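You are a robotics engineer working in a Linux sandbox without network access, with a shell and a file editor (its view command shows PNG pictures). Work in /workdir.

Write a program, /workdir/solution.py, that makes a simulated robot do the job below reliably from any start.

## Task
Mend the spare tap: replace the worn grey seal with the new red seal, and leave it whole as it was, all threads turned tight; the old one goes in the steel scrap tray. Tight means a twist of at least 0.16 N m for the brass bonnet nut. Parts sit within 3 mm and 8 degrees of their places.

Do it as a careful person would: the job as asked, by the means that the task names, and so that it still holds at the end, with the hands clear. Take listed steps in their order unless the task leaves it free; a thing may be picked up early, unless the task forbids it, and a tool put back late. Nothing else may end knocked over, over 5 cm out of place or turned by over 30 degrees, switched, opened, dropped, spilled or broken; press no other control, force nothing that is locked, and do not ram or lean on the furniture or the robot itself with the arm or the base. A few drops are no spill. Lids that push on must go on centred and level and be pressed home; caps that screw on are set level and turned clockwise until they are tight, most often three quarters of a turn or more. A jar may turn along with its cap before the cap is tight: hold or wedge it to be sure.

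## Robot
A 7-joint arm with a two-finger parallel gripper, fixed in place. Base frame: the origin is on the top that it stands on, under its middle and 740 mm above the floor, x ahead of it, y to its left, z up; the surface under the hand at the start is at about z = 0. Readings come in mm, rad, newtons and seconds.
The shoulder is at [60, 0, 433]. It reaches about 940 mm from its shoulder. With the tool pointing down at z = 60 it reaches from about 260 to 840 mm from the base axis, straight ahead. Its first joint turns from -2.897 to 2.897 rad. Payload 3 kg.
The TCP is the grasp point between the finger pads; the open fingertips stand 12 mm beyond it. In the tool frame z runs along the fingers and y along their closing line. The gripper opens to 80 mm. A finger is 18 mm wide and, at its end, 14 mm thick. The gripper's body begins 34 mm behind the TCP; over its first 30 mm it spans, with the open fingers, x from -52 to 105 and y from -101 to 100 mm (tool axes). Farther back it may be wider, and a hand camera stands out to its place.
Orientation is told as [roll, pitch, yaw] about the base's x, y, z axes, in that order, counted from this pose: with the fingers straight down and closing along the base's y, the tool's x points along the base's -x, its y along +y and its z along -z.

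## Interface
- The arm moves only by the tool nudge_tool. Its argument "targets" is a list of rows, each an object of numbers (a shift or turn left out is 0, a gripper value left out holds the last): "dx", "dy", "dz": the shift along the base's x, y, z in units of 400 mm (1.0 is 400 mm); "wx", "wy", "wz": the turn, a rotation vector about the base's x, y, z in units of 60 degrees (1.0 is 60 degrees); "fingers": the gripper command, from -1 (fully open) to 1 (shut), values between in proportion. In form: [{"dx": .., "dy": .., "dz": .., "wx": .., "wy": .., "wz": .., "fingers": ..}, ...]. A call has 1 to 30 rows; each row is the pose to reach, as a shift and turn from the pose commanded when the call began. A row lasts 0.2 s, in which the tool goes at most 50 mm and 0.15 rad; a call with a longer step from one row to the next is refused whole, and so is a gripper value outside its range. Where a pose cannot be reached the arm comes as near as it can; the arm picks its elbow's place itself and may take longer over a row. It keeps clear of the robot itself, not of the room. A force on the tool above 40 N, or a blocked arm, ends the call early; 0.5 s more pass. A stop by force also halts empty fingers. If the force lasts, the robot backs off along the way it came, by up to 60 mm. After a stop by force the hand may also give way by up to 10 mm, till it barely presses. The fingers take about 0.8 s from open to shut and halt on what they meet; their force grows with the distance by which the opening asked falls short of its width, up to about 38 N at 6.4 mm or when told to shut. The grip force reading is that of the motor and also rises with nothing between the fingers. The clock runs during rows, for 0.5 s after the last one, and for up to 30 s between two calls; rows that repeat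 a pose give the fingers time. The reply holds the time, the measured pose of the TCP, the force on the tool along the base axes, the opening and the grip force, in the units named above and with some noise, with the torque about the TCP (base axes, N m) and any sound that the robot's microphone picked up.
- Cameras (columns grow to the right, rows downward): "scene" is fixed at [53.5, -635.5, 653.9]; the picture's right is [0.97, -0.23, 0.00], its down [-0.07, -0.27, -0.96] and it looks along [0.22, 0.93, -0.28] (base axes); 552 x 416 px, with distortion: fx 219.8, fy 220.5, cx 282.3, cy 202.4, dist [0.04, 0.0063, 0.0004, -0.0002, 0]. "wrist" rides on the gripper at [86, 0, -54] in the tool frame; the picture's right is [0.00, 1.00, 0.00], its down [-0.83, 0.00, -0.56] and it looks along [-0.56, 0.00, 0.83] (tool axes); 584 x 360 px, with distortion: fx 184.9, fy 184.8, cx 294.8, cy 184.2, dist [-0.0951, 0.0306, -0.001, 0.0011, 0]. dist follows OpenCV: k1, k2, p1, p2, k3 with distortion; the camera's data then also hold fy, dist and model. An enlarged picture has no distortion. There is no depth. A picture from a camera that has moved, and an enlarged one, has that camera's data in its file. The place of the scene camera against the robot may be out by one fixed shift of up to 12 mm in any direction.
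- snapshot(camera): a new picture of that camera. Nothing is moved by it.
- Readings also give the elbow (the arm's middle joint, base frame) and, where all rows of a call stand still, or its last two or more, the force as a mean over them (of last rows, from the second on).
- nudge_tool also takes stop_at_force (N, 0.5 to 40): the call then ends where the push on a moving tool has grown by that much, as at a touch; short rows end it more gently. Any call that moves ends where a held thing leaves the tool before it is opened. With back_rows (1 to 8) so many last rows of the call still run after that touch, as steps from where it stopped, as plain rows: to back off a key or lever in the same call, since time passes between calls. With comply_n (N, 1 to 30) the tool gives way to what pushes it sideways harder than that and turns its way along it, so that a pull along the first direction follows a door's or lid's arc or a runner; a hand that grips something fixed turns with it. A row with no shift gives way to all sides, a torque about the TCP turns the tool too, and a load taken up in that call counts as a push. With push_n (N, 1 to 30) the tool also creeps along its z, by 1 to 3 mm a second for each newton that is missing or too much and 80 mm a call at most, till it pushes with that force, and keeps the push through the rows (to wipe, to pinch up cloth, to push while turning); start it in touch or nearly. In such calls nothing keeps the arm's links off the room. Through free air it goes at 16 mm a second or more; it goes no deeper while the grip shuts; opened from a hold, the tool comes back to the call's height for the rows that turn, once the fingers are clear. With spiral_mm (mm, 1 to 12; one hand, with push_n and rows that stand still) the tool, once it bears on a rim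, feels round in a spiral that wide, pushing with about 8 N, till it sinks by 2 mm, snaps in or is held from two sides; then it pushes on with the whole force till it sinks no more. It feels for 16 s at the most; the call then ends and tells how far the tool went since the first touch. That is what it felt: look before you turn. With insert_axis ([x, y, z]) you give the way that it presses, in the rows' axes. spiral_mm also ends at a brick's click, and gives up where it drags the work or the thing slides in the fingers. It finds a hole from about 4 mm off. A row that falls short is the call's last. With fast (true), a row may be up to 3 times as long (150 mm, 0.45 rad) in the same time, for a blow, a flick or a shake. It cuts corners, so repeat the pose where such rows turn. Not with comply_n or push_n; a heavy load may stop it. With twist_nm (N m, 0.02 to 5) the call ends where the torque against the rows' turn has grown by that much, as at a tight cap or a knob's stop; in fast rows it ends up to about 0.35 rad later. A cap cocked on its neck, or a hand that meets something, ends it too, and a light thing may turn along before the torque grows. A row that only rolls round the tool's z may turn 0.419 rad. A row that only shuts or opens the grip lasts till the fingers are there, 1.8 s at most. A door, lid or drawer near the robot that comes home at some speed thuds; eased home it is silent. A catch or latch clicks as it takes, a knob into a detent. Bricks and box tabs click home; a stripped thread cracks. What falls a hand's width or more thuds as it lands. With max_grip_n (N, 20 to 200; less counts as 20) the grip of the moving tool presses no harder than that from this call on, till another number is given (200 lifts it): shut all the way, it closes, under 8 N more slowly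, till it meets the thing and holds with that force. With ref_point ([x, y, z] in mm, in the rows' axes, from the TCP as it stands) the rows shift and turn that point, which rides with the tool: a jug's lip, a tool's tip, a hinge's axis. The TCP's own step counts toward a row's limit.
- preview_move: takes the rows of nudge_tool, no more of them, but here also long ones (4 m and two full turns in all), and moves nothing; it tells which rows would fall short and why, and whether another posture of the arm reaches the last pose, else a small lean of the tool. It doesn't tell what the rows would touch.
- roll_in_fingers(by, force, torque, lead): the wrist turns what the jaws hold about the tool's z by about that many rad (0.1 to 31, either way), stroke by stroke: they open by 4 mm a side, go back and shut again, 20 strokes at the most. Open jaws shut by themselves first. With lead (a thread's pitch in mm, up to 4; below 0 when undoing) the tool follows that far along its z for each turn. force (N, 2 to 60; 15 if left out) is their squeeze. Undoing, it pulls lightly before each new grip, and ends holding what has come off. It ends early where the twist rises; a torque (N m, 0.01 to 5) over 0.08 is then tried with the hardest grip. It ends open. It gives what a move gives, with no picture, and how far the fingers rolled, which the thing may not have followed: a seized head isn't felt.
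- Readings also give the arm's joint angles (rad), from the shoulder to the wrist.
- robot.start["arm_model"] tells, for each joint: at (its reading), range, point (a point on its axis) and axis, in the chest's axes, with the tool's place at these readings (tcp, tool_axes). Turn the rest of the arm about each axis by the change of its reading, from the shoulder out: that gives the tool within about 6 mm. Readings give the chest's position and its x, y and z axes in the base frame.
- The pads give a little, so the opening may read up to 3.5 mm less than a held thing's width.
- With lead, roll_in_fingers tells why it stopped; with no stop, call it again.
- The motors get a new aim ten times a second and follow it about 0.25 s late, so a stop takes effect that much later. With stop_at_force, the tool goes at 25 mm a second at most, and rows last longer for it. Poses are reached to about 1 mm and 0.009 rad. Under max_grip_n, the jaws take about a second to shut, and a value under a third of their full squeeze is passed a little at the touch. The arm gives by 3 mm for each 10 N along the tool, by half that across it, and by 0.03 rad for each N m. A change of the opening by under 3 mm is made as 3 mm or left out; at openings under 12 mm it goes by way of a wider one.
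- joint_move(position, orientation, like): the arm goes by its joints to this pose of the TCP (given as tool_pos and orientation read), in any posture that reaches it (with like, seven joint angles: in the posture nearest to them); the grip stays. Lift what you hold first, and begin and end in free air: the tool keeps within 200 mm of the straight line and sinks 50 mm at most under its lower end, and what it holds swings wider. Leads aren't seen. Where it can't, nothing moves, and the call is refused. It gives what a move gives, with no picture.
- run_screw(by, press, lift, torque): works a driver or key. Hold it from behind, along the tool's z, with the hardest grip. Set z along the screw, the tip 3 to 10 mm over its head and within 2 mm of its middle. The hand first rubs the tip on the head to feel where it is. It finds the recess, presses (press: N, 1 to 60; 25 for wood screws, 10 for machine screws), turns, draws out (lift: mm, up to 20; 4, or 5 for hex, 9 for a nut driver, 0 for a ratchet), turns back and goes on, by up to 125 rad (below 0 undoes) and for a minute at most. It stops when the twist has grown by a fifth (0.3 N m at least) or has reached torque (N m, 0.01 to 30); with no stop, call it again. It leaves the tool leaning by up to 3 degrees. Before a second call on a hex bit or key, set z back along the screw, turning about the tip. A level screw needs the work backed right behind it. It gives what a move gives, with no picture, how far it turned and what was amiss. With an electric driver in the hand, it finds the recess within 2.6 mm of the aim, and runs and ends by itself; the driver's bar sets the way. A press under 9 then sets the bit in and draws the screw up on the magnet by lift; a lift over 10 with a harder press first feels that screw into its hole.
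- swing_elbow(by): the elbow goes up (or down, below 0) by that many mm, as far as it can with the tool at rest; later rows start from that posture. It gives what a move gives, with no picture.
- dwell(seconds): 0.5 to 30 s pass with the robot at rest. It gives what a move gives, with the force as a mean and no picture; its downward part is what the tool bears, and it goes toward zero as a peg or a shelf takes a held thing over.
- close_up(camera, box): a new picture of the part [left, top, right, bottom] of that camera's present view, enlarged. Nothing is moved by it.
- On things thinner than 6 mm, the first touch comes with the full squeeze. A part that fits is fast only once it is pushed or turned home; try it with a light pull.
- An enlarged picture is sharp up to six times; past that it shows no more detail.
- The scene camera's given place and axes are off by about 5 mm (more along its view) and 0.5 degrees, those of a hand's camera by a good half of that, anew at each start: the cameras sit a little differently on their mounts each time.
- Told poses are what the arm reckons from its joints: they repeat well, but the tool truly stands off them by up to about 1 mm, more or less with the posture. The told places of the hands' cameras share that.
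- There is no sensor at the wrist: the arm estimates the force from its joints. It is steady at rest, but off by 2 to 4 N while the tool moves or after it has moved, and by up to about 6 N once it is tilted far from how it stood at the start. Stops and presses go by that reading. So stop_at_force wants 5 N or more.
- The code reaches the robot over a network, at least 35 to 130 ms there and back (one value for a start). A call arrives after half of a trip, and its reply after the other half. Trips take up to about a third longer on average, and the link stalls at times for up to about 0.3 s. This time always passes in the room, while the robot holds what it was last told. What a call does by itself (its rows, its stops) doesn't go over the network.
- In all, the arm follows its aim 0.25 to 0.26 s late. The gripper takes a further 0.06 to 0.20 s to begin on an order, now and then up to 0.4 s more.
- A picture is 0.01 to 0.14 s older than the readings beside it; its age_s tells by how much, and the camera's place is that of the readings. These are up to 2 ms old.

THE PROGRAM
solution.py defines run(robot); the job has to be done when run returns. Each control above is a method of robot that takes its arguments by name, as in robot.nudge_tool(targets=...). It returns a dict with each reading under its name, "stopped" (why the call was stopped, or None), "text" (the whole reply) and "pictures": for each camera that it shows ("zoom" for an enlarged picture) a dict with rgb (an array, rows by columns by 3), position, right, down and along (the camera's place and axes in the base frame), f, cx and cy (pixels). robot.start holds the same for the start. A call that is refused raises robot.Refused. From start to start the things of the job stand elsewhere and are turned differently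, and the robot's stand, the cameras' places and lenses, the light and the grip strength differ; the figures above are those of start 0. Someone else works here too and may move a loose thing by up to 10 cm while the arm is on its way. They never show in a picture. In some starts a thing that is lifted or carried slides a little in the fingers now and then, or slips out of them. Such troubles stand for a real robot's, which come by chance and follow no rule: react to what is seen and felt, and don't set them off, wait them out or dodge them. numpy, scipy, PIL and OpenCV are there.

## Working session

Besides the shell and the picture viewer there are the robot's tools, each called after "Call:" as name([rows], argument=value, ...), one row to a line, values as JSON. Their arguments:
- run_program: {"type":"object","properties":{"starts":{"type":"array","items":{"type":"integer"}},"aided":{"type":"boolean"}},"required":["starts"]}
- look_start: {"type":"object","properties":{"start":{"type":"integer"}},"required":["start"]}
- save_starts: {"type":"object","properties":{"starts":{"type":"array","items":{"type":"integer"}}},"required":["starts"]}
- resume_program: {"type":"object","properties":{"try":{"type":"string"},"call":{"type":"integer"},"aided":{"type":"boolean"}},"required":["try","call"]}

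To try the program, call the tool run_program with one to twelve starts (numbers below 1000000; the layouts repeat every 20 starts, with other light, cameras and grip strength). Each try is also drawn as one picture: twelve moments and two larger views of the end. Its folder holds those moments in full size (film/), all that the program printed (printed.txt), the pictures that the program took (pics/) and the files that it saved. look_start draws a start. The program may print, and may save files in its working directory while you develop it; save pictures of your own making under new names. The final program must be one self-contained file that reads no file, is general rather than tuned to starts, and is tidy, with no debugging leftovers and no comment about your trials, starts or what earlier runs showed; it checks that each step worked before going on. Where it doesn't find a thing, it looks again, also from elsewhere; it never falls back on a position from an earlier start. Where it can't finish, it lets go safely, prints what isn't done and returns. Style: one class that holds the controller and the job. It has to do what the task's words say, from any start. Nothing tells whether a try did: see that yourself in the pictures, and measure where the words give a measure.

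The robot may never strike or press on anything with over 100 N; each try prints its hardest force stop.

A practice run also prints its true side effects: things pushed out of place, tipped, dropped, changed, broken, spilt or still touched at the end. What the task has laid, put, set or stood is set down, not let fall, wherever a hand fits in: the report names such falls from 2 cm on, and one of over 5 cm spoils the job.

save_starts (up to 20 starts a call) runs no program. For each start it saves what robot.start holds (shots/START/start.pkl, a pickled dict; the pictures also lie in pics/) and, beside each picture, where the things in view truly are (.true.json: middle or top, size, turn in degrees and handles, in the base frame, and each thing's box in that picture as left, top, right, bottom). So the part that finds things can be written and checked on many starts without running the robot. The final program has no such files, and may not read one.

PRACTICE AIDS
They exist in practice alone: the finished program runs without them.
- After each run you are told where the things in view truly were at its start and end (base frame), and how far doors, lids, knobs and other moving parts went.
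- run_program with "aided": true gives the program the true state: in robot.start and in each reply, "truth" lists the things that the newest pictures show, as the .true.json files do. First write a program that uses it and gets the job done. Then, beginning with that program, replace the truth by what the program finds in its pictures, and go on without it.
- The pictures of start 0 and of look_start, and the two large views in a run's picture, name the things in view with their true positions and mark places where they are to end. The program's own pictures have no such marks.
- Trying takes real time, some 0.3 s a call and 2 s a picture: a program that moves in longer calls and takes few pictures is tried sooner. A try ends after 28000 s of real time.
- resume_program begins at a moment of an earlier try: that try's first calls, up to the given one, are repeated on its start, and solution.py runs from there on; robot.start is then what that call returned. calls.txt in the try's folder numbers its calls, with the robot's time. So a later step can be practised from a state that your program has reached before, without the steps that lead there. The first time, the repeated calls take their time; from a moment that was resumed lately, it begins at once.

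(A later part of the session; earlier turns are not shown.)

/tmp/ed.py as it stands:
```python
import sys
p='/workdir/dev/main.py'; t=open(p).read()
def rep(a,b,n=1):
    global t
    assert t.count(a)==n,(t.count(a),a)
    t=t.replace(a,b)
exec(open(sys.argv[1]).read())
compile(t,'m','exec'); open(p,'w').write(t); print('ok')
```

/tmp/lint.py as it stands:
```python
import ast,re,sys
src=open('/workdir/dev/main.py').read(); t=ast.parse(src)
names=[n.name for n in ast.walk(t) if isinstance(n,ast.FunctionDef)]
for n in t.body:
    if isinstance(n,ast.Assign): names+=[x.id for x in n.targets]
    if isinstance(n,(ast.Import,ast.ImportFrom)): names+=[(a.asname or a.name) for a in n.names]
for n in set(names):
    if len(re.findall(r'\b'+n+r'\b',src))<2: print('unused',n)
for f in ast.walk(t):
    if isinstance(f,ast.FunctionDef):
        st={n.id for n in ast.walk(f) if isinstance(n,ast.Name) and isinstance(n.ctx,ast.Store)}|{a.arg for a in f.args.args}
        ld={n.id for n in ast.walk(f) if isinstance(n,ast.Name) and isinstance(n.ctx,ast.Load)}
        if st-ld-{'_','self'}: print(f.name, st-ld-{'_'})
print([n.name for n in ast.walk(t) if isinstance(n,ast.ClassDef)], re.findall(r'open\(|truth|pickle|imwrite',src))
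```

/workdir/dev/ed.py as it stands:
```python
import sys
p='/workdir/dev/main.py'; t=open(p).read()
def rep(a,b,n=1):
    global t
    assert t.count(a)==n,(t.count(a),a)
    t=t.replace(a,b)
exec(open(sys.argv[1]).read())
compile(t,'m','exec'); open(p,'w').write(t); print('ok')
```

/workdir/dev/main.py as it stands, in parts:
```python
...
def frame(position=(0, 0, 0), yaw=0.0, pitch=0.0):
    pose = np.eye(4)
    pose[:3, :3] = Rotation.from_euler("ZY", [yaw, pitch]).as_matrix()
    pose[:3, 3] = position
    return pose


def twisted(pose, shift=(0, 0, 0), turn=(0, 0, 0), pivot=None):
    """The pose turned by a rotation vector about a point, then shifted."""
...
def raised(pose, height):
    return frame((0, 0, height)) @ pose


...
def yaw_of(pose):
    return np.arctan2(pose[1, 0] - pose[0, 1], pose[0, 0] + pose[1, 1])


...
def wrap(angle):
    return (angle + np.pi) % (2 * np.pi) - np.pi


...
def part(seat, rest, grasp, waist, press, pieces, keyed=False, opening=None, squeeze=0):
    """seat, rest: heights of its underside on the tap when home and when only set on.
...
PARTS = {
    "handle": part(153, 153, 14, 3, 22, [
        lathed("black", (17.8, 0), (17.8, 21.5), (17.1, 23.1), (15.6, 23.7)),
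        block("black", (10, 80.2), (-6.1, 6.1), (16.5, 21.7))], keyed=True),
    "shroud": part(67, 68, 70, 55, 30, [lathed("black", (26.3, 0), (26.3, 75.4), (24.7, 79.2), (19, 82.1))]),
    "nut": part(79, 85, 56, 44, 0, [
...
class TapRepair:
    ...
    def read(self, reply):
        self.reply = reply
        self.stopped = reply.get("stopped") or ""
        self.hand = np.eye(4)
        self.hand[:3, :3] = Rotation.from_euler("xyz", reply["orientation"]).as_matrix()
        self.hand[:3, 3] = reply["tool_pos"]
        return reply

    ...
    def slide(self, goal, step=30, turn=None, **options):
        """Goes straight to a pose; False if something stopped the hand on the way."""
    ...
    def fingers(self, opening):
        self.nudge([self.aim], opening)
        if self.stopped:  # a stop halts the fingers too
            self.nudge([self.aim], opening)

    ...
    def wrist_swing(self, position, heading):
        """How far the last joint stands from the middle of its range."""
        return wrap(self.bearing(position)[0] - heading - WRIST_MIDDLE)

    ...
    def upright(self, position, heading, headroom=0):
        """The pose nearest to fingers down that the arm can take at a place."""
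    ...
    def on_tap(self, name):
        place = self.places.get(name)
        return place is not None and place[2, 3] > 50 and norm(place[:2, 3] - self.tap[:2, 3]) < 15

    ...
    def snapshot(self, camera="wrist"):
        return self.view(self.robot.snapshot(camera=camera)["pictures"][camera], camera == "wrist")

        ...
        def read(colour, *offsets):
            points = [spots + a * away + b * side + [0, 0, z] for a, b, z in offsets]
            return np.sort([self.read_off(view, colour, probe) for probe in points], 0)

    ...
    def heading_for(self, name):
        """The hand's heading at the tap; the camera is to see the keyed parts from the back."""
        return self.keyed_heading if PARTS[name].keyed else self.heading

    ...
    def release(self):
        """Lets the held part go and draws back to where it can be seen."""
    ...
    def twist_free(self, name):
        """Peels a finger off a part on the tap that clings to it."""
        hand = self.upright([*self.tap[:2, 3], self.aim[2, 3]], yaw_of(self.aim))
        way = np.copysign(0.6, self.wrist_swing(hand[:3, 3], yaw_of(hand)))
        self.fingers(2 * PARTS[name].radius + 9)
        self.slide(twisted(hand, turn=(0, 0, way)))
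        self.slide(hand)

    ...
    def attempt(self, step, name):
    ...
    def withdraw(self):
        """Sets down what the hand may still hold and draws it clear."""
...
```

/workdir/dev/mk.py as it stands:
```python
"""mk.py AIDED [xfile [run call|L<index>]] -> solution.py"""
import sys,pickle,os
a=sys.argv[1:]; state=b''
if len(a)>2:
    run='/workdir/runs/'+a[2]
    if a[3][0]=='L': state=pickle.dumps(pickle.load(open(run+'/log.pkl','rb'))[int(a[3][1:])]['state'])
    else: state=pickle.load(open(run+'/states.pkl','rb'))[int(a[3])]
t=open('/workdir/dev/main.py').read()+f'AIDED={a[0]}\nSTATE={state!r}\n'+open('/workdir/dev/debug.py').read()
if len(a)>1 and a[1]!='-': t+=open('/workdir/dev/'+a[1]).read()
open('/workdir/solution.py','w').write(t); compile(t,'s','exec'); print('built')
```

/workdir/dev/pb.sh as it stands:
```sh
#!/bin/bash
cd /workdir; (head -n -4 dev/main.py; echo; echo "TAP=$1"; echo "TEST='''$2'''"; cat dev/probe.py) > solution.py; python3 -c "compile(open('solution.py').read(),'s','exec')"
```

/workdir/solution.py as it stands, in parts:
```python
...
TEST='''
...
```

Call:
resume_program(try="070_start347", call=366, aided=true)

```text
start 347: the program ran to its end; ended at 782 s after 8 calls; force stops 0; side effects: none; picture: runs/080_start347/film.png
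truly, at the start (base frame, mm): new red seal middle [332.0, -209.0, 5.0], turned 132.0 degrees; black tap handle middle [428.0, -321.0, 163.0], turned -115.0 degrees; black shroud middle [400.0, -307.0, 109.0], turned -115.0 degrees; scrap top [189.0, -291.0, 4.0], turned 127.0 degrees; steel scrap tray middle [189.0, -291.0, 11.0], turned 127.0 degrees
truly, at the end (base frame, mm): blue tap cartridge middle [398.0, -306.0, 134.0], turned -115.0 degrees; black tap handle middle [381.0, -506.0, 12.0], turned -115.0 degrees; black shroud middle [400.0, -307.0, 109.0], turned -114.0 degrees; worn grey seal middle [187.0, -289.0, 9.0], turned -112.0 degrees; scrap top [189.0, -291.0, 4.0], turned 127.0 degrees; steel scrap tray middle [189.0, -291.0, 11.0], turned 127.0 degrees; leaflet middle [637.0, -71.0, 133.0], turned -48.0 degrees
start [403.3, -299.1, 137.3] F [7.5, 24.7, 4.3] side 25.6 w 70.8 0.0 
   shroud ([400.0, -307.0, 109.0], -115.0, 0)
part open [400.9, -303.7, 137.3] F [0.9, 9.3, 3.5] side 8.8 w 60.5 0.0 
pitch 0.15 [400.2, -304.4, 137.3] F [1.7, 20.2, 4.4] side 19.1 w 58.8 0.0 
pitch -0.15 [400.5, -305.2, 137.3] F [6.1, 25.6, 5.8] side 25.9 w 57.7 0.1 
pitch 0 [399.4, -312.7, 136.5] F [2.6, 8.9, 0.1] side 9.2 w 63.3 4.2 
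   shroud ([400.0, -307.0, 109.0], -114.0, 0)
open [399.6, -312.2, 136.5] F [-0.9, 1.0, -1.2] side 0.5 w 75.0 0.0 
   shroud ([400.0, -307.0, 109.0], -114.0, 0)
```

```bash
cd /workdir; for f in $(grep -l twist_free runs/05[456]*/trace.txt runs/06[1567]*/trace.txt); do echo $f $(grep -m1 -B1 "twist_free/fingers" $f | head -1 | cut -d' ' -f1,4-11) $(grep -m1 " cal " $f | sed 's/.*tap//' | cut -d']' -f1); done
cat > dev/probe.py <<'E'

def run(robot):
    j = object.__new__(TapRepair); j.robot = robot; j.held = None; j.barred = []
    j.read(robot.start); j.aim = j.hand.copy()
    def side(): return round(float(np.dot(j.reply['wrist_force'], j.hand[:3, 1])), 1)
    def say(tag): print(tag, j.reply['tool_pos'], round(norm(j.reply['wrist_force'])), 'side', side(), 'w', j.reply['width'], j.stopped[:40], end=' | ')
    t = [t for t in robot.snapshot(camera='wrist')['truth'] if t['name'] == 'black shroud'][0]
    say('start'); print(t['yaw'])
    hand = frame([*t['centre'][:2], j.aim[2, 3]], yaw_of(j.aim))
    exec(TEST)
E
dev/pb.sh 0 "
for k in range(3):
    j.fingers(61.6)
    for p in (0.15,-0.15,0):
        j.slide(hand @ frame(pitch=p), stop_at_force=20); say('p')
    j.fingers(74.6); say('open'); print()
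    if abs(side())<7: break
"
```

```text
runs/056_start176/trace.txt #82 [285.2, 417.9, 137.3] F [-21.0, 8.4, 2.8] w [293.4, 413.7
runs/056_start181/trace.txt #85 [513.7, 267.9, 138.0] F [22.8, -6.7, -4.7] w [505.7, 271.9
runs/061_start183/trace.txt #283 [173.3, -446.2, 137.0] F [24.5, 8.4, 3.3] w [165.0, -450.2
runs/061_start185/trace.txt #82 [402.9, -299.2, 136.6] F [8.0, 23.9, 2.3] w [399.0, -307.9
runs/061_start188/trace.txt #84 [173.6, -547.0, 137.4] F [18.3, 10.0, 1.7] w [164.6, -550.7
runs/061_start189/trace.txt #84 [466.8, -244.9, 137.2] F [-11.4, -20.1, -2.3] w [470.8, -236.6
runs/061_start191/trace.txt #81 [301.2, 409.6, 136.8] F [22.0, -7.4, -0.6] w [293.1, 413.5
runs/061_start193/trace.txt #98 [546.2, 143.1, 137.2] F [-7.7, 19.7, 2.7] w [549.6, 134.6
runs/065_start197/trace.txt #283 [466.4, -245.4, 137.2] F [-8.6, -20.8, -2.3] w [470.7, -237.4
runs/066_start211/trace.txt #89 [301.9, 409.3, 137.3] F [19.9, -8.8, -1.7] w [293.4, 413.2
runs/066_start212/trace.txt #349 [497.0, 134.6, 136.1] F [-24.9, 8.6, 6.7] w [505.2, 130.3
runs/066_start216/trace.txt #85 [284.4, 417.0, 137.1] F [-21.6, 8.7, 2.9] w [292.8, 413.2
```

Call:
resume_program(try="070_start328", call=83, aided=true)

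```text
start 328: the program ran to its end; ended at 139 s after 6 calls; force stops 0; side effects: none; picture: runs/081_start328/film.png
truly, at the start (base frame, mm): new red seal middle [30.0, -485.0, 5.0], turned -39.0 degrees; black tap handle middle [176.0, -580.0, 163.0], turned -160.0 degrees; black shroud middle [165.0, -550.0, 109.0], turned -160.0 degrees; scrap top [86.0, -352.0, 4.0], turned -177.0 degrees
truly, at the end (base frame, mm): new red seal middle [30.0, -485.0, 5.0], turned -39.0 degrees; blue tap cartridge middle [164.0, -548.0, 134.0], turned -160.0 degrees; black tap handle middle [11.0, -676.0, 12.0], turned -160.0 degrees; black shroud middle [165.0, -550.0, 109.0], turned -160.0 degrees; leaflet middle [393.0, -530.0, 133.0], turned -74.0 degrees
start [173.1, -547.7, 136.2] 19 side 18.8 w 71.5  | -160.0
p [167.1, -549.1, 136.7] 13 side 12.1 w 59.2  | p [160.0, -551.5, 137.1] 2 side 1.5 w 61.6  | p [165.1, -550.2, 136.1] 0 side 0.2 w 61.6  | open [165.2, -550.3, 136.3] 0 side 0.3 w 74.6  |
```

Call:
resume_program(try="061_start185", call=82, aided=true)

```text
start 185: the program ran to its end; ended at 132 s after 6 calls; force stops 0; side effects: none; picture: runs/082_start185/film.png
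truly, at the start (base frame, mm): new red seal middle [242.0, -183.0, 5.0], turned 176.0 degrees; black tap handle middle [428.0, -321.0, 163.0], turned -115.0 degrees; black shroud middle [400.0, -307.0, 109.0], turned -115.0 degrees; scrap top [309.0, -376.0, 4.0], turned -88.0 degrees; leaflet middle [407.0, 25.0, 133.0], turned -40.0 degrees
truly, at the end (base frame, mm): new red seal middle [242.0, -183.0, 5.0], turned 176.0 degrees; blue tap cartridge middle [398.0, -306.0, 134.0], turned -115.0 degrees; black tap handle middle [416.0, -526.0, 12.0], turned -116.0 degrees; black shroud middle [400.0, -307.0, 109.0], turned -114.0 degrees; scrap top [309.0, -376.0, 4.0], turned -88.0 degrees; steel scrap tray middle [309.0, -376.0, 11.0], turned -88.0 degrees; leaflet middle [407.0, 25.0, 133.0], turned -40.0 degrees
start [402.9, -299.3, 136.9] 25 side 25.0 w 72.1  | -114.0
p [400.0, -304.5, 136.8] 19 side 18.5 w 59.7  | p [397.6, -312.6, 137.1] 5 side 3.3 w 62.4  | p [400.2, -308.0, 135.8] 3 side -0.4 w 62.1  | open [400.2, -308.1, 135.7] 4 side 1.1 w 75.1  |
```

Call:
resume_program(try="056_start176", call=82, aided=true)

```text
start 176: the program ran to its end; ended at 135 s after 6 calls; force stops 0; side effects: none; picture: runs/083_start176/film.png
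truly, at the start (base frame, mm): new red seal middle [329.0, 532.0, 5.0], turned -102.0 degrees; black tap handle middle [280.0, 385.0, 163.0], turned 155.0 degrees; black shroud middle [293.0, 414.0, 109.0], turned 155.0 degrees; scrap top [470.0, 605.0, 4.0], turned -135.0 degrees; leaflet middle [483.0, 196.0, 133.0], turned -152.0 degrees
truly, at the end (base frame, mm): new red seal middle [329.0, 532.0, 5.0], turned -102.0 degrees; blue tap cartridge middle [294.0, 415.0, 134.0], turned 155.0 degrees; black tap handle middle [90.0, 441.0, 12.0], turned 138.0 degrees; black shroud middle [293.0, 414.0, 109.0], turned 155.0 degrees; scrap top [470.0, 605.0, 4.0], turned -135.0 degrees; leaflet middle [483.0, 196.0, 133.0], turned -152.0 degrees; steel scrap tray middle [470.0, 605.0, 11.0], turned -135.0 degrees
start [285.2, 418.0, 137.3] 23 side 22.6 w 71.8  | 155.0
p [290.6, 414.7, 137.7] 17 side 16.7 w 59.3  | p [297.8, 412.5, 136.7] 4 side 3.4 w 62.1  | p [294.3, 413.4, 136.3] 1 side -1.2 w 61.6  | open [294.2, 413.4, 136.3] 1 side -1.3 w 74.6  |
```

Call:
resume_program(try="061_start191", call=81, aided=true)

```text
start 191: the program ran to its end; ended at 130 s after 6 calls; force stops 0; side effects: none; picture: runs/084_start191/film.png
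truly, at the start (base frame, mm): new red seal middle [322.0, 545.0, 5.0], turned 133.0 degrees; black tap handle middle [280.0, 385.0, 163.0], turned 155.0 degrees; black shroud middle [293.0, 414.0, 109.0], turned 155.0 degrees; scrap top [470.0, 605.0, 4.0], turned -135.0 degrees; leaflet middle [617.0, 329.0, 133.0], turned -144.0 degrees
truly, at the end (base frame, mm): new red seal middle [322.0, 545.0, 5.0], turned 133.0 degrees; blue tap cartridge middle [294.0, 415.0, 134.0], turned 155.0 degrees; black tap handle middle [90.0, 440.0, 12.0], turned 138.0 degrees; black shroud middle [293.0, 414.0, 109.0], turned 155.0 degrees; scrap top [470.0, 605.0, 4.0], turned -135.0 degrees; steel scrap tray middle [470.0, 605.0, 11.0], turned -135.0 degrees; leaflet middle [617.0, 329.0, 133.0], turned -144.0 degrees
start [301.5, 409.6, 137.0] 23 side -23.1 w 71.6  | 155.0
p [295.6, 411.9, 137.9] 19 side -18.6 w 59.2  | p [288.8, 416.6, 137.1] 8 side -8.2 w 62.9  | p [289.8, 415.5, 136.1] 1 side 0.7 w 61.8  | open [290.0, 415.3, 136.0] 2 side 0.9 w 74.8  |
```

Call:
resume_program(try="061_start183", call=283, aided=true)

```text
start 183: the program ran to its end; ended at 636 s after 11 calls; force stops 0; side effects: none; picture: runs/085_start183/film.png
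truly, at the start (base frame, mm): new red seal middle [187.0, -259.0, 5.0], turned 55.0 degrees; black tap handle middle [176.0, -480.0, 163.0], turned -160.0 degrees; black shroud middle [165.0, -450.0, 109.0], turned -160.0 degrees; scrap top [43.0, -341.0, 4.0], turned -96.0 degrees; steel scrap tray middle [43.0, -341.0, 11.0], turned -96.0 degrees
truly, at the end (base frame, mm): blue tap cartridge middle [164.0, -448.0, 134.0], turned -160.0 degrees; black tap handle middle [11.0, -577.0, 12.0], turned -161.0 degrees; black shroud middle [165.0, -450.0, 109.0], turned -159.0 degrees; steel scrap tray middle [43.0, -341.0, 11.0], turned -96.0 degrees; leaflet middle [475.0, -370.0, 133.0], turned -98.0 degrees
start [173.5, -446.2, 136.9] 26 side 25.8 w 71.5  | -159.0
p [167.6, -448.2, 137.4] 20 side 18.3 w 59.1  | p [167.2, -449.0, 137.5] 28 side 27.6 w 58.2  | p [166.9, -448.8, 137.5] 31 side 30.4 w 57.7  | open [173.7, -446.0, 137.0] 14 side 14.5 w 72.5  | 
p [168.4, -448.0, 137.2] 4 side 3.3 w 61.0 stopped in row 2: the force on the tool  | p [168.3, -448.8, 137.4] 9 side 8.5 w 60.3  | p [161.3, -450.5, 137.5] 3 side -2.4 w 61.4  | open [161.0, -450.7, 137.5] 3 side -2.7 w 74.5  |
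```

Call:
resume_program(try="066_start212", call=349, aided=true)

```text
start 212: the program ran to its end; ended at 748 s after 18 calls; force stops 0; side effects: tr shroud is still touched; picture: runs/086_start212/film.png
truly, at the start (base frame, mm): new red seal middle [594.0, 205.0, 5.0], turned 140.0 degrees; black tap handle middle [492.0, 102.0, 163.0], turned 155.0 degrees; black shroud middle [506.0, 131.0, 109.0], turned 155.0 degrees; scrap top [682.0, 322.0, 4.0], turned -135.0 degrees
truly, at the end (base frame, mm): blue tap cartridge middle [506.0, 132.0, 134.0], turned 155.0 degrees; black tap handle middle [393.0, 395.0, 12.0], turned -28.0 degrees; black shroud middle [506.0, 131.0, 109.0], turned 156.0 degrees; worn grey seal middle [683.0, 323.0, 9.0], turned 167.0 degrees; scrap top [682.0, 322.0, 4.0], turned -135.0 degrees; steel scrap tray middle [682.0, 322.0, 11.0], turned -135.0 degrees; leaflet middle [799.0, -1.0, 133.0], turned -138.0 degrees
start [496.9, 134.7, 136.2] 27 side 26.0 w 71.1  | 155.0
p [501.4, 132.7, 136.6] 6 side 5.5 w 61.5 stopped in row 2: the force on the tool  | p [501.3, 132.6, 136.8] 6 side 5.1 w 61.5 stopped in row 2: the force on the tool  | p [502.0, 132.4, 137.1] 18 side 16.8 w 59.8  | open [496.3, 134.9, 136.2] 17 side 16.5 w 72.8  | 
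p [501.2, 132.7, 136.9] 5 side 4.7 w 61.5 stopped in row 2: the force on the tool  | p [501.3, 132.6, 136.9] 6 side 4.1 w 61.2 stopped in row 2: the force on the tool  | p [502.1, 132.1, 137.3] 17 side 16.2 w 59.8  | open [496.5, 134.7, 136.4] 16 side 15.7 w 72.8  | 
p [501.4, 132.3, 136.8] 5 side 5.0 w 60.9 stopped in row 2: the force on the tool  | p [502.3, 132.4, 137.0] 15 side 14.6 w 59.8  | p [502.8, 131.9, 137.5] 27 side 24.9 w 58.1  | open [496.7, 134.6, 136.8] 17 side 16.0 w 72.4  |
```

Call:
resume_program(try="066_start211", call=89, aided=true)

```text
start 211: the program ran to its end; ended at 141 s after 6 calls; force stops 0; side effects: none; picture: runs/087_start211/film.png
truly, at the start (base frame, mm): new red seal middle [322.0, 545.0, 5.0], turned 133.0 degrees; black tap handle middle [280.0, 385.0, 163.0], turned 155.0 degrees; black shroud middle [293.0, 414.0, 109.0], turned 155.0 degrees; scrap top [470.0, 605.0, 4.0], turned -135.0 degrees
truly, at the end (base frame, mm): new red seal middle [322.0, 545.0, 5.0], turned 133.0 degrees; blue tap cartridge middle [294.0, 416.0, 134.0], turned 155.0 degrees; black tap handle middle [90.0, 440.0, 12.0], turned 138.0 degrees; black shroud middle [293.0, 414.0, 109.0], turned 155.0 degrees; scrap top [470.0, 605.0, 4.0], turned -135.0 degrees; steel scrap tray middle [470.0, 605.0, 11.0], turned -135.0 degrees; leaflet middle [617.0, 329.0, 133.0], turned -144.0 degrees
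start [301.9, 409.5, 137.4] 22 side -21.8 w 71.7  | 155.0
p [296.0, 411.8, 137.9] 23 side -21.7 w 58.8  | p [289.1, 416.0, 136.9] 11 side -10.9 w 63.3  | p [289.7, 415.6, 136.5] 3 side -0.9 w 61.9  | open [289.7, 415.6, 136.4] 2 side 0.7 w 74.8  |
```

Call:
resume_program(try="061_start193", call=98, aided=true)

```text
start 193: the program ran to its end; ended at 157 s after 6 calls; force stops 0; side effects: none; picture: runs/088_start193/film.png
truly, at the start (base frame, mm): new red seal middle [527.0, 228.0, 5.0], turned -74.0 degrees; black tap handle middle [521.0, 124.0, 163.0], turned 110.0 degrees; black shroud middle [550.0, 135.0, 109.0], turned 110.0 degrees; scrap top [711.0, 77.0, 4.0], turned -64.0 degrees; leaflet middle [598.0, -190.0, 133.0], turned -175.0 degrees
truly, at the end (base frame, mm): new red seal middle [527.0, 228.0, 5.0], turned -74.0 degrees; blue tap cartridge middle [551.0, 135.0, 134.0], turned 110.0 degrees; black tap handle middle [334.0, 299.0, 12.0], turned 92.0 degrees; black shroud middle [550.0, 135.0, 109.0], turned 110.0 degrees; scrap top [711.0, 77.0, 4.0], turned -64.0 degrees; steel scrap tray middle [711.0, 77.0, 11.0], turned -64.0 degrees; leaflet middle [598.0, -190.0, 133.0], turned -175.0 degrees
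start [546.5, 143.1, 137.3] 21 side 21.1 w 71.4  | 110.0
p [547.9, 137.2, 137.6] 15 side 15.3 w 59.3  | p [551.3, 130.6, 137.3] 5 side 5.0 w 61.9  | p [551.2, 133.5, 136.7] 2 side 0.4 w 61.4  | open [551.2, 133.6, 136.7] 2 side 0.4 w 74.5  |
```

Call:
resume_program(try="056_start181", call=85, aided=true)

```text
start 181: the program ran to its end; ended at 133 s after 6 calls; force stops 0; side effects: none; picture: runs/089_start181/film.png
truly, at the start (base frame, mm): new red seal middle [598.0, 388.0, 5.0], turned 68.0 degrees; black tap handle middle [492.0, 244.0, 163.0], turned 155.0 degrees; black shroud middle [506.0, 272.0, 109.0], turned 155.0 degrees; scrap top [682.0, 463.0, 4.0], turned -135.0 degrees
truly, at the end (base frame, mm): new red seal middle [598.0, 388.0, 5.0], turned 68.0 degrees; blue tap cartridge middle [506.0, 274.0, 134.0], turned 155.0 degrees; black tap handle middle [295.0, 305.0, 12.0], turned 121.0 degrees; black shroud middle [506.0, 272.0, 109.0], turned 155.0 degrees; scrap top [682.0, 463.0, 4.0], turned -135.0 degrees; steel scrap tray middle [682.0, 463.0, 11.0], turned -135.0 degrees; leaflet middle [805.0, 255.0, 133.0], turned -119.0 degrees
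start [513.8, 267.8, 138.1] 24 side -23.4 w 71.2  | 155.0
p [505.8, 272.2, 137.9] 1 side 0.6 w 61.6  | p [505.2, 272.7, 137.5] 2 side 0.4 w 61.6  | p [505.9, 271.9, 137.1] 1 side 0.1 w 61.6  | open [505.8, 272.1, 137.6] 1 side -0.7 w 74.8  |
```

```bash
cd /workdir; cmp dev/main.py dev/final_v1.py && echo "main = tested v1"; cat > /tmp/e.py <<'E'
rep('''"handle": part(153, 153, 14, 3, 22, [''','''"handle": part(153, 153, 14, 3, 11, [''')
rep('''        for _ in range(4):
            self.fingers(PARTS[name].opening)
            if not self.on_tap(name) or abs((self.reply["wrist_force"] - before) @ self.hand[:3, 1]) < 7:
                break
            self.twist_free(name)
''','''        for count in range(7):
            self.fingers(PARTS[name].opening)
            if not self.on_tap(name) or abs((self.reply["wrist_force"] - before) @ self.hand[:3, 1]) < 7:
                break
            self.peel_off(name, gently=count < 2)
''')
rep('''    def twist_free(self, name):
        """Peels a finger off a part on the tap that clings to it."""
        hand = self.upright([*self.tap[:2, 3], self.aim[2, 3]], yaw_of(self.aim))
        way = np.copysign(0.6, self.wrist_swing(hand[:3, 3], yaw_of(hand)))
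        self.fingers(2 * PARTS[name].radius + 9)
        self.slide(twisted(hand, turn=(0, 0, way)))
        self.slide(hand)
''','''    def peel_off(self, name, gently):
        """Frees a finger that clings to a part on the tap: rocks the pad, or else twists the hand round the part."""
        hand = self.upright([*self.tap[:2, 3], self.aim[2, 3]], yaw_of(self.aim))
        self.fingers(2 * PARTS[name].radius + 9)
        if gently:
            for pitch in 0.15, -0.15, 0:
                self.slide(hand @ frame(pitch=pitch), stop_at_force=20)
        else:
            self.slide(twisted(hand, turn=(0, 0, np.copysign(0.6, self.wrist_swing(hand[:3, 3], yaw_of(hand))))))
            self.slide(hand)
''')
rep('''        heading, yaw = self.heading_for(name), yaw_of(self.tap) if spec.keyed else None
''','''        heading, yaw = self.heading_for(name), yaw_of(self.tap)
        if not (spec.keyed or name == "shroud" and abs(wrap(yaw - yaw_of(self.grip) - heading)) < 0.6):
            yaw = None
''')
rep('''"""The hand's pose that has the held part upright at a place, and a keyed one at this yaw."""''','''"""The hand's pose that has the held part upright at a place, and at this yaw if one is given."""''')
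E
python3 dev/ed.py /tmp/e.py; awk 'length>120{print FNR}' dev/main.py; python3 /tmp/lint.py; awk -F'[# ]' '/^#/{n=$2} n>=346 && n<=362' runs/066_start212/trace.txt | cut -c1-150
cat > dev/xt.py <<'E'

class X(Aided):
    def run(s):
        s.release(); s.places['shroud'] = raised(s.tap, PARTS['shroud'].seat)
        s.attempt(s.put_on, 'handle'); s.withdraw(); print('The tap: steps done')
E
python3 dev/mk.py 1 xt.py 066_start212 347
```

```text
main = tested v1
ok
unused __init__
['TapRepair'] []
#346 723 put_on/push [506.4, 130.8, 137.3] F [-2.0, 0.0, 12.9] w 52.4 38.0 q [-0.01, -0.05, -0.8]
#347 724 put_on/push [505.4, 130.9, 136.5] F [-5.3, 1.4, 14.7] w 52.4 37.3 q [-0.02, -0.06, -0.79] heard: snap
#348 726 put_on/ease_off [505.4, 130.9, 136.5] F [-2.2, 2.7, 3.7] w 52.4 37.8 q [-0.02, -0.06, -0.79]
#349 728 put_on/release/fingers [497.0, 134.6, 136.1] F [-24.9, 8.6, 6.7] w 71.1 0.0 q [-0.03, -0.07, -0.77]
#350 729 put_on/release/twist_free/fingers [501.7, 132.6, 136.2] F [-11.9, 2.9, 2.9] w 60.5 0.1 q [-0.02, -0.07, -0.78]
#351 731 put_on/release/twist_free/slide [507.0, 137.4, 136.7] F [-6.4, 17.7, 3.8] w 59.8 0.1 q [-0.09, 0.06, -0.41]
#352 732 put_on/release/twist_free/slide [504.1, 133.2, 137.5] F [-14.8, 35.2, 5.9] w 57.8 0.0 q [-0.02, 0.03, -0.63]
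#353 733 put_on/release/fingers [498.9, 137.2, 137.0] F [7.3, -4.9, -7.0] w 71.1 4.1 q [-0.03, 0.0, -0.61] stopped in row 1: the force on the tool pas
#354 735 put_on/release/fingers [498.5, 137.6, 136.7] F [-13.8, 8.2, 4.1] w 72.8 0.0 q [-0.04, -0.0, -0.6]
#355 736 put_on/release/twist_free/fingers [502.7, 134.5, 137.0] F [-2.2, 1.8, 1.6] w 61.5 0.0 q [-0.04, -0.0, -0.61]
#356 738 put_on/release/twist_free/slide [501.0, 127.7, 137.4] F [-9.5, -4.2, 4.6] w 60.9 0.0 q [0.09, -0.11, -1.04]
#357 740 put_on/release/twist_free/slide [502.1, 132.5, 137.5] F [-14.1, -9.0, 6.5] w 60.5 0.0 q [0.03, -0.06, -0.8]
#358 741 put_on/release/fingers [497.7, 135.0, 137.1] F [-27.3, 1.9, 9.7] w 71.4 0.1 q [0.01, -0.06, -0.73]
#359 742 put_on/release/twist_free/fingers [502.4, 132.7, 137.4] F [-14.6, -3.5, 5.1] w 60.2 0.0 q [0.02, -0.04, -0.74]
#360 744 put_on/release/twist_free/slide [509.6, 132.3, 137.1] F [0.3, 1.4, 0.2] w 61.2 0.1 q [-0.08, 0.12, -0.28]
#361 745 put_on/release/twist_free/slide [505.6, 130.2, 137.1] F [0.1, -0.2, 1.2] w 61.2 0.0 q [0.03, -0.05, -0.75]
#362 746 put_on/release/fingers [505.6, 130.2, 137.0] F [0.1, -0.1, 1.2] w 74.5 0.0 q [0.03, -0.05, -0.75]
   fit shroud match 0.52 at [498.6, 106.5, 74.9] rel [-24.1, -5.3, -62.1] rot [-176.0, -25.1] | err [-25.0, -5.3, 6.9] yaw 9.2 truetilt 0
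   fit shroud match 0.36 at [510.3, 154.7, 61.2] rel [23.7, 7.7, -75.8] rot [177.6, 15.3] | err [22.8, 7.6, -6.7] yaw 2.9 truetilt 0
built
```

Call:
resume_program(try="066_start212", call=348, aided=true)

```text
start 212: the program ran to its end; ended at 748 s after 20 calls; force stops 1, the hardest at 51 N; side effects: tr shroud is still touched; picture: runs/090_start212/film.png
truly, at the start (base frame, mm): new red seal middle [594.0, 205.0, 5.0], turned 140.0 degrees; black tap handle middle [492.0, 102.0, 163.0], turned 155.0 degrees; black shroud middle [506.0, 131.0, 109.0], turned 155.0 degrees; scrap top [682.0, 322.0, 4.0], turned -135.0 degrees
truly, at the end (base frame, mm): blue tap cartridge middle [506.0, 132.0, 134.0], turned 155.0 degrees; black tap handle middle [393.0, 395.0, 12.0], turned -28.0 degrees; black shroud middle [506.0, 131.0, 109.0], turned 146.0 degrees; worn grey seal middle [683.0, 323.0, 9.0], turned 167.0 degrees; scrap top [682.0, 322.0, 4.0], turned -135.0 degrees; steel scrap tray middle [682.0, 322.0, 11.0], turned -135.0 degrees; leaflet middle [799.0, -1.0, 133.0], turned -138.0 degrees
CRASH Traceback (most recent call last):
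  File "solution.py", line 1711, in run
    try: j.run()
         ~~~~~^^
  File "solution.py", line 1724, in run
    s.release(); s.places['shroud'] = raised(s.tap, PARTS['shroud'].seat)
    ~~~~~~~~~^^
  File "solution.py", line 1375, in release
    raise LookupError(f"the {name} clings to a finger")
LookupError: the shroud clings to a finger


cpu 0
```

```bash
cd /workdir; cut -c1-190 runs/090_start212/trace.txt | head -30
```

```text
#1 728 release/fingers [497.3, 134.6, 136.2] F [-25.0, 9.5, 6.2] w 71.1 0.1 q [-0.03, -0.07, -0.77]
#2 729 release/peel_off/fingers [501.9, 132.4, 136.5] F [-12.5, 4.2, 3.7] w 60.5 0.1 q [-0.03, -0.07, -0.78]
#3 730 release/peel_off/slide [502.2, 132.3, 136.8] F [-17.0, 17.4, -0.4] w 59.2 0.1 q [-0.04, -0.07, -0.78]
#4 731 release/peel_off/slide [501.3, 132.6, 136.8] F [-5.9, 4.3, 1.3] w 61.2 0.0 q [-0.01, -0.03, -0.82] stopped in row 2: the force on the tool changed by as much as was asked
#5 732 release/peel_off/slide [501.9, 132.6, 137.2] F [-16.9, 7.4, 7.8] w 59.8 0.0 q [-0.0, -0.02, -0.83]
#6 734 release/fingers [496.1, 135.1, 136.0] F [-15.4, 5.8, 4.6] w 72.8 0.1 q [-0.04, -0.05, -0.78]
#7 735 release/peel_off/fingers [501.3, 132.8, 136.3] F [-2.0, 0.5, 1.2] w 61.9 0.0 q [-0.03, -0.05, -0.79]
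#8 736 release/peel_off/slide [501.5, 132.8, 136.7] F [-5.1, 1.6, 0.6] w 61.2 0.1 q [-0.02, -0.04, -0.81] stopped in row 2: the force on the tool changed by as much as was asked
#9 738 release/peel_off/slide [501.5, 132.7, 136.8] F [-3.0, 4.2, 2.5] w 61.2 0.0 q [0.0, 0.0, -0.85] stopped in row 2: the force on the tool changed by as much as was asked
#10 738 release/peel_off/slide [501.7, 132.3, 137.4] F [-10.8, 7.5, 2.7] w 60.2 0.1 q [0.02, 0.01, -0.87]
#11 740 release/fingers [496.3, 134.9, 136.8] F [-15.7, 6.9, 5.0] w 72.4 0.0 q [-0.02, -0.03, -0.82] out of reach, approached as far as the arm can: row 1 (row 1: the arm can't take that pos
#12 741 release/fingers [496.4, 134.9, 136.9] F [-15.8, 6.9, 5.0] w 72.4 0.1 q [-0.02, -0.03, -0.82]
#13 742 release/peel_off/fingers [501.5, 132.6, 136.7] F [-1.4, 1.2, 1.3] w 61.5 0.0 q [-0.02, -0.03, -0.82]
#14 744 release/peel_off/slide [507.3, 136.8, 137.1] F [-5.2, 21.1, -0.6] w 59.2 0.1 q [-0.09, 0.09, -0.44]
#15 746 release/peel_off/slide [503.8, 132.7, 137.6] F [-11.3, 34.9, 1.5] w 57.8 0.0 q [-0.02, 0.04, -0.68]
#16 746 release/fingers [497.2, 137.0, 137.5] F [-8.3, 4.7, 3.0] w 73.4 0.0 q [-0.02, 0.02, -0.68] stopped in row 1: the force on the tool passed its limit at 51 N (the readings are from aft
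#17 748 release/fingers [497.4, 137.0, 137.2] F [-7.1, 4.8, 2.7] w 73.4 0.1 q [-0.02, 0.02, -0.67]
   fit shroud match 0.92 at [505.6, 130.7, 66.6] rel [-0.3, -10.1, -70.6] rot [-178.4, -0.1] | err [-0.5, 0.1, -1.3] yaw 0.7 truetilt 0
CRASH Traceback (most recent call last):
  File "solution.py", line 1711, in run
    try: j.run()
         ~~~~~^^
  File "solution.py", line 1724, in run
    s.release(); s.places['shroud'] = raised(s.tap, PARTS['shroud'].seat)
    ~~~~~~~~~^^
  File "solution.py", line 1375, in release
    raise LookupError(f"the {name} clings to a finger")
LookupError: the shroud clings to a finger
```

```bash
cd /workdir; cat > /tmp/e.py <<'E'
rep('''        for count in range(7):
            self.fingers(PARTS[name].opening)
            if not self.on_tap(name) or abs((self.reply["wrist_force"] - before) @ self.hand[:3, 1]) < 7:
                break
''','''        for count in range(8):
            start = self.hand
            self.fingers(PARTS[name].opening)
            pull, drift = (self.reply["wrist_force"] - before) @ start[:3, 1], (inv(start) @ self.hand)[1, 3]
            if not self.on_tap(name) or abs(pull) < 7 and abs(drift) < 4:
                break
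''')
E
python3 dev/ed.py /tmp/e.py; python3 - <<'E'
import re,glob,numpy as np
d=[]
for f in glob.glob('/workdir/runs/06[1567]*/trace.txt'):
    p=None; L=open(f).read().split('\n')
    for i,l in enumerate(L):
        m=re.match(r'#(\d+) \d+ (\S+) \[(.*?)\]',l)
        if m:
            q=np.array(eval(m[3]))
            if m[2].endswith('put_on/release/fingers') and 'twist_free' not in L[i+1]+L[i-1]: d.append(np.hypot(*(q-p)[:2]))
            p=q
print(len(d), np.sort(d)[-8:].round(1))
E
python3 dev/mk.py 1 xt.py 066_start212 347
```

```text
ok
176 [1.4 1.5 1.5 1.5 1.5 1.6 1.6 1.8]
built
```

Call:
resume_program(try="066_start212", call=348, aided=true)

```text
start 212: the program ran to its end; ended at 797 s after 52 calls; force stops 1, the hardest at 40 N; side effects: none; picture: runs/091_start212/film.png
truly, at the start (base frame, mm): new red seal middle [594.0, 205.0, 5.0], turned 140.0 degrees; black tap handle middle [492.0, 102.0, 163.0], turned 155.0 degrees; black shroud middle [506.0, 131.0, 109.0], turned 155.0 degrees; scrap top [682.0, 322.0, 4.0], turned -135.0 degrees
truly, at the end (base frame, mm): black tap handle middle [492.0, 103.0, 165.0], turned 155.0 degrees; black shroud middle [506.0, 131.0, 109.0], turned 153.0 degrees; worn grey seal middle [683.0, 323.0, 9.0], turned 167.0 degrees; scrap top [682.0, 322.0, 4.0], turned -135.0 degrees; leaflet middle [799.0, -1.0, 133.0], turned -138.0 degrees; steel scrap tray middle [682.0, 322.0, 11.0], turned -135.0 degrees
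The tap: steps done
cpu 1
```

```bash
cd /workdir; cp dev/main.py solution.py; cp dev/main.py dev/final_v2.py; awk 'length>120{print FNR}' solution.py; python3 /tmp/lint.py; tail -4 solution.py
```

```text
unused __init__
['TapRepair'] []


def run(robot):
    TapRepair(robot).run()
```

Call:
run_program(starts=[401,402,403,404,405,406,407,408,409,410,411,412], aided=false)

```text
start 401: the program ran to its end; ended at 688 s after 332 calls; force stops 0; side effects: none; picture: runs/092_start401/film.png
truly, at the start (base frame, mm): new red seal middle [598.0, 388.0, 5.0], turned 68.0 degrees; black tap handle middle [492.0, 244.0, 163.0], turned 155.0 degrees; black shroud middle [506.0, 272.0, 109.0], turned 155.0 degrees; scrap top [682.0, 463.0, 4.0], turned -135.0 degrees
truly, at the end (base frame, mm): black tap handle middle [493.0, 244.0, 165.0], turned 155.0 degrees; black shroud middle [506.0, 272.0, 109.0], turned 155.0 degrees; worn grey seal middle [684.0, 465.0, 9.0], turned 158.0 degrees; scrap top [682.0, 463.0, 4.0], turned -135.0 degrees; leaflet middle [805.0, 255.0, 133.0], turned -119.0 degrees; steel scrap tray middle [682.0, 463.0, 11.0], turned -135.0 degrees
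The tap is mended.

start 402: the program ran to its end; ended at 758 s after 359 calls; force stops 1, the hardest at 40 N; side effects: none; picture: runs/092_start402/film.png
truly, at the start (base frame, mm): new red seal middle [95.0, -299.0, 5.0], turned 30.0 degrees; black tap handle middle [322.0, -285.0, 163.0], turned -115.0 degrees; black shroud middle [293.0, -272.0, 109.0], turned -115.0 degrees; scrap top [177.0, -176.0, 4.0], turned -91.0 degrees; leaflet middle [377.0, 0.0, 133.0], turned -48.0 degrees
truly, at the end (base frame, mm): black tap handle middle [322.0, -286.0, 165.0], turned -115.0 degrees; black shroud middle [293.0, -272.0, 109.0], turned -108.0 degrees; worn grey seal middle [175.0, -172.0, 9.0], turned 179.0 degrees; scrap top [178.0, -176.0, 4.0], turned -91.0 degrees; steel scrap tray middle [178.0, -176.0, 11.0], turned -91.0 degrees; leaflet middle [377.0, 0.0, 133.0], turned -48.0 degrees
Trying again: the shroud slipped.
Trying again: the cartridge slipped.
The tap is mended.

start 403: the program ran to its end; ended at 676 s after 328 calls; force stops 0; side effects: none; picture: runs/092_start403/film.png
truly, at the start (base frame, mm): new red seal middle [187.0, -259.0, 5.0], turned 55.0 degrees; black tap handle middle [176.0, -480.0, 163.0], turned -160.0 degrees; black shroud middle [165.0, -450.0, 109.0], turned -160.0 degrees; scrap top [43.0, -341.0, 4.0], turned -96.0 degrees; steel scrap tray middle [43.0, -341.0, 11.0], turned -96.0 degrees
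truly, at the end (base frame, mm): black tap handle middle [175.0, -480.0, 164.0], turned -160.0 degrees; black shroud middle [165.0, -450.0, 109.0], turned -160.0 degrees; worn grey seal middle [42.0, -339.0, 9.0], turned -174.0 degrees; scrap top [43.0, -341.0, 4.0], turned -96.0 degrees; steel scrap tray middle [43.0, -341.0, 11.0], turned -96.0 degrees; leaflet middle [475.0, -370.0, 133.0], turned -98.0 degrees
The tap is mended.

start 404: the program ran to its end; ended at 805 s after 390 calls; force stops 1, the hardest at 40 N; side effects: none; picture: runs/092_start404/film.png
truly, at the start (base frame, mm): new red seal middle [47.0, -458.0, 5.0], turned -63.0 degrees; black tap handle middle [176.0, -530.0, 163.0], turned -160.0 degrees; black shroud middle [165.0, -500.0, 109.0], turned -160.0 degrees; scrap top [43.0, -337.0, 4.0], turned 101.0 degrees; leaflet middle [459.0, -299.0, 133.0], turned -82.0 degrees
truly, at the end (base frame, mm): black tap handle middle [175.0, -530.0, 165.0], turned -159.0 degrees; black shroud middle [165.0, -500.0, 109.0], turned -160.0 degrees; steel scrap tray middle [43.0, -337.0, 11.0], turned 101.0 degrees; leaflet middle [459.0, -299.0, 133.0], turned -82.0 degrees
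Trying again: the cartridge slipped.
Trying again: the cartridge slipped.
The tap is mended.

start 405: the program ran to its end; ended at 730 s after 350 calls; force stops 0; side effects: none; picture: runs/092_start405/film.png
truly, at the start (base frame, mm): new red seal middle [242.0, -183.0, 5.0], turned 176.0 degrees; black tap handle middle [428.0, -321.0, 163.0], turned -115.0 degrees; black shroud middle [400.0, -307.0, 109.0], turned -115.0 degrees; scrap top [309.0, -376.0, 4.0], turned -88.0 degrees; steel scrap tray middle [309.0, -376.0, 11.0], turned -88.0 degrees
truly, at the end (base frame, mm): black tap handle middle [429.0, -321.0, 165.0], turned -115.0 degrees; black shroud middle [400.0, -307.0, 109.0], turned -115.0 degrees; worn grey seal middle [310.0, -377.0, 9.0], turned -69.0 degrees; scrap top [309.0, -376.0, 4.0], turned -88.0 degrees; steel scrap tray middle [309.0, -376.0, 11.0], turned -88.0 degrees; leaflet middle [407.0, 25.0, 133.0], turned -40.0 degrees
Trying again: the new seal slipped.
Trying again: the hand was held up on its way.
The tap is mended.

start 406: the program ran to its end; ended at 721 s after 371 calls; force stops 0; side effects: none; picture: runs/092_start406/film.png
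truly, at the start (base frame, mm): new red seal middle [166.0, 703.0, 5.0], turned 70.0 degrees; black tap handle middle [276.0, 420.0, 163.0], turned -160.0 degrees; black shroud middle [265.0, 450.0, 109.0], turned -160.0 degrees; scrap top [249.0, 609.0, 4.0], turned 163.0 degrees; steel scrap tray middle [249.0, 609.0, 11.0], turned 163.0 degrees; leaflet middle [533.0, 454.0, 133.0], turned -76.0 degrees
truly, at the end (base frame, mm): black tap handle middle [277.0, 421.0, 165.0], turned -159.0 degrees; black shroud middle [265.0, 450.0, 109.0], turned -160.0 degrees; worn grey seal middle [247.0, 613.0, 9.0], turned -149.0 degrees; scrap top [249.0, 609.0, 4.0], turned 163.0 degrees; steel scrap tray middle [249.0, 609.0, 11.0], turned 163.0 degrees; leaflet middle [533.0, 454.0, 133.0], turned -76.0 degrees
Trying again: the shroud clings to a finger.
The tap is mended.

start 407: the program ran to its end; ended at 656 s after 320 calls; force stops 0; side effects: none; picture: runs/092_start407/film.png
truly, at the start (base frame, mm): new red seal middle [332.0, -209.0, 5.0], turned 132.0 degrees; black tap handle middle [428.0, -321.0, 163.0], turned -115.0 degrees; black shroud middle [400.0, -307.0, 109.0], turned -115.0 degrees; scrap top [189.0, -291.0, 4.0], turned 127.0 degrees; steel scrap tray middle [189.0, -291.0, 11.0], turned 127.0 degrees
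truly, at the end (base frame, mm): black tap handle middle [428.0, -321.0, 165.0], turned -115.0 degrees; black shroud middle [400.0, -307.0, 109.0], turned -115.0 degrees; worn grey seal middle [185.0, -290.0, 9.0], turned -112.0 degrees; scrap top [189.0, -291.0, 4.0], turned 127.0 degrees; steel scrap tray middle [189.0, -291.0, 11.0], turned 127.0 degrees; leaflet middle [637.0, -71.0, 133.0], turned -48.0 degrees
Trying again: the new seal slipped.
The tap is mended.

start 408: the program ran to its end; ended at 729 s after 331 calls; force stops 0; side effects: none; picture: runs/092_start408/film.png
truly, at the start (base frame, mm): new red seal middle [30.0, -485.0, 5.0], turned -39.0 degrees; black tap handle middle [176.0, -580.0, 163.0], turned -160.0 degrees; black shroud middle [165.0, -550.0, 109.0], turned -160.0 degrees; scrap top [86.0, -352.0, 4.0], turned -177.0 degrees; leaflet middle [393.0, -530.0, 133.0], turned -74.0 degrees
truly, at the end (base frame, mm): black tap handle middle [176.0, -580.0, 165.0], turned -160.0 degrees; black shroud middle [165.0, -550.0, 109.0], turned -160.0 degrees; leaflet middle [393.0, -530.0, 133.0], turned -74.0 degrees; steel scrap tray middle [86.0, -352.0, 11.0], turned -177.0 degrees
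The tap is mended.

start 409: the program ran to its end; ended at 661 s after 317 calls; force stops 0; side effects: none; picture: runs/092_start409/film.png
truly, at the start (base frame, mm): new red seal middle [352.0, -221.0, 5.0], turned 173.0 degrees; black tap handle middle [499.0, -250.0, 163.0], turned -115.0 degrees; black shroud middle [470.0, -237.0, 109.0], turned -115.0 degrees; scrap top [402.0, -92.0, 4.0], turned -30.0 degrees; leaflet middle [599.0, -19.0, 133.0], turned -50.0 degrees
truly, at the end (base frame, mm): black tap handle middle [499.0, -250.0, 165.0], turned -115.0 degrees; black shroud middle [470.0, -237.0, 109.0], turned -115.0 degrees; worn grey seal middle [401.0, -92.0, 9.0], turned -104.0 degrees; scrap top [402.0, -92.0, 4.0], turned -30.0 degrees; leaflet middle [599.0, -19.0, 133.0], turned -50.0 degrees; steel scrap tray middle [402.0, -92.0, 11.0], turned -30.0 degrees
The tap is mended.

start 410: the program ran to its end; ended at 941 s after 481 calls; force stops 0; side effects: none; picture: runs/092_start410/film.png
truly, at the start (base frame, mm): new red seal middle [212.0, -372.0, 5.0], turned 148.0 degrees; black tap handle middle [126.0, -430.0, 163.0], turned -160.0 degrees; black shroud middle [115.0, -400.0, 109.0], turned -160.0 degrees; scrap top [80.0, -261.0, 4.0], turned -19.0 degrees; leaflet middle [413.0, -203.0, 133.0], turned -78.0 degrees; steel scrap tray middle [80.0, -261.0, 11.0], turned -19.0 degrees
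truly, at the end (base frame, mm): black tap handle middle [126.0, -429.0, 165.0], turned -161.0 degrees; black shroud middle [115.0, -400.0, 109.0], turned -160.0 degrees; worn grey seal middle [79.0, -259.0, 9.0], turned -140.0 degrees; scrap top [80.0, -261.0, 4.0], turned -19.0 degrees; steel scrap tray middle [80.0, -261.0, 11.0], turned -19.0 degrees; leaflet middle [415.0, -200.0, 133.0], turned -77.0 degrees
Trying again: the nut is not where it was.
The tap is mended.

start 411: the program ran to its end; ended at 427 s after 209 calls; force stops 0; side effects: none; picture: runs/092_start411/film.png
truly, at the start (base frame, mm): new red seal middle [322.0, 545.0, 5.0], turned 133.0 degrees; black tap handle middle [280.0, 385.0, 163.0], turned 155.0 degrees; black shroud middle [293.0, 414.0, 109.0], turned 155.0 degrees; scrap top [470.0, 605.0, 4.0], turned -135.0 degrees; leaflet middle [617.0, 329.0, 133.0], turned -144.0 degrees
truly, at the end (base frame, mm): new red seal middle [293.0, 414.0, 97.0], turned 159.0 degrees; blue tap cartridge middle [202.0, 268.0, 13.0], turned 0.0 degrees; black tap handle middle [91.0, 440.0, 12.0], turned 138.0 degrees; brass bonnet nut middle [5.0, 388.0, 31.0], turned 122.0 degrees; black shroud middle [184.0, 570.0, 41.0], turned 155.0 degrees; worn grey seal middle [471.0, 607.0, 9.0], turned 158.0 degrees; scrap top [470.0, 605.0, 4.0], turned -135.0 degrees
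Trying again: the cartridge slipped.
Stopped: there is no room for the hand at the cartridge. Not done: put on the cartridge, put on the nut, put on the shroud, put on the handle

start 412: the program ran to its end; ended at 661 s after 324 calls; force stops 0; side effects: none; picture: runs/092_start412/film.png
truly, at the start (base frame, mm): new red seal middle [594.0, 205.0, 5.0], turned 140.0 degrees; black tap handle middle [492.0, 102.0, 163.0], turned 155.0 degrees; black shroud middle [506.0, 131.0, 109.0], turned 155.0 degrees; scrap top [682.0, 322.0, 4.0], turned -135.0 degrees
truly, at the end (base frame, mm): black tap handle middle [494.0, 102.0, 164.0], turned 157.0 degrees; black shroud middle [506.0, 131.0, 109.0], turned 155.0 degrees; worn grey seal middle [683.0, 323.0, 9.0], turned 159.0 degrees; scrap top [683.0, 322.0, 4.0], turned -135.0 degrees; leaflet middle [799.0, -1.0, 133.0], turned -138.0 degrees; steel scrap tray middle [683.0, 322.0, 11.0], turned -135.0 degrees
The tap is mended.
```

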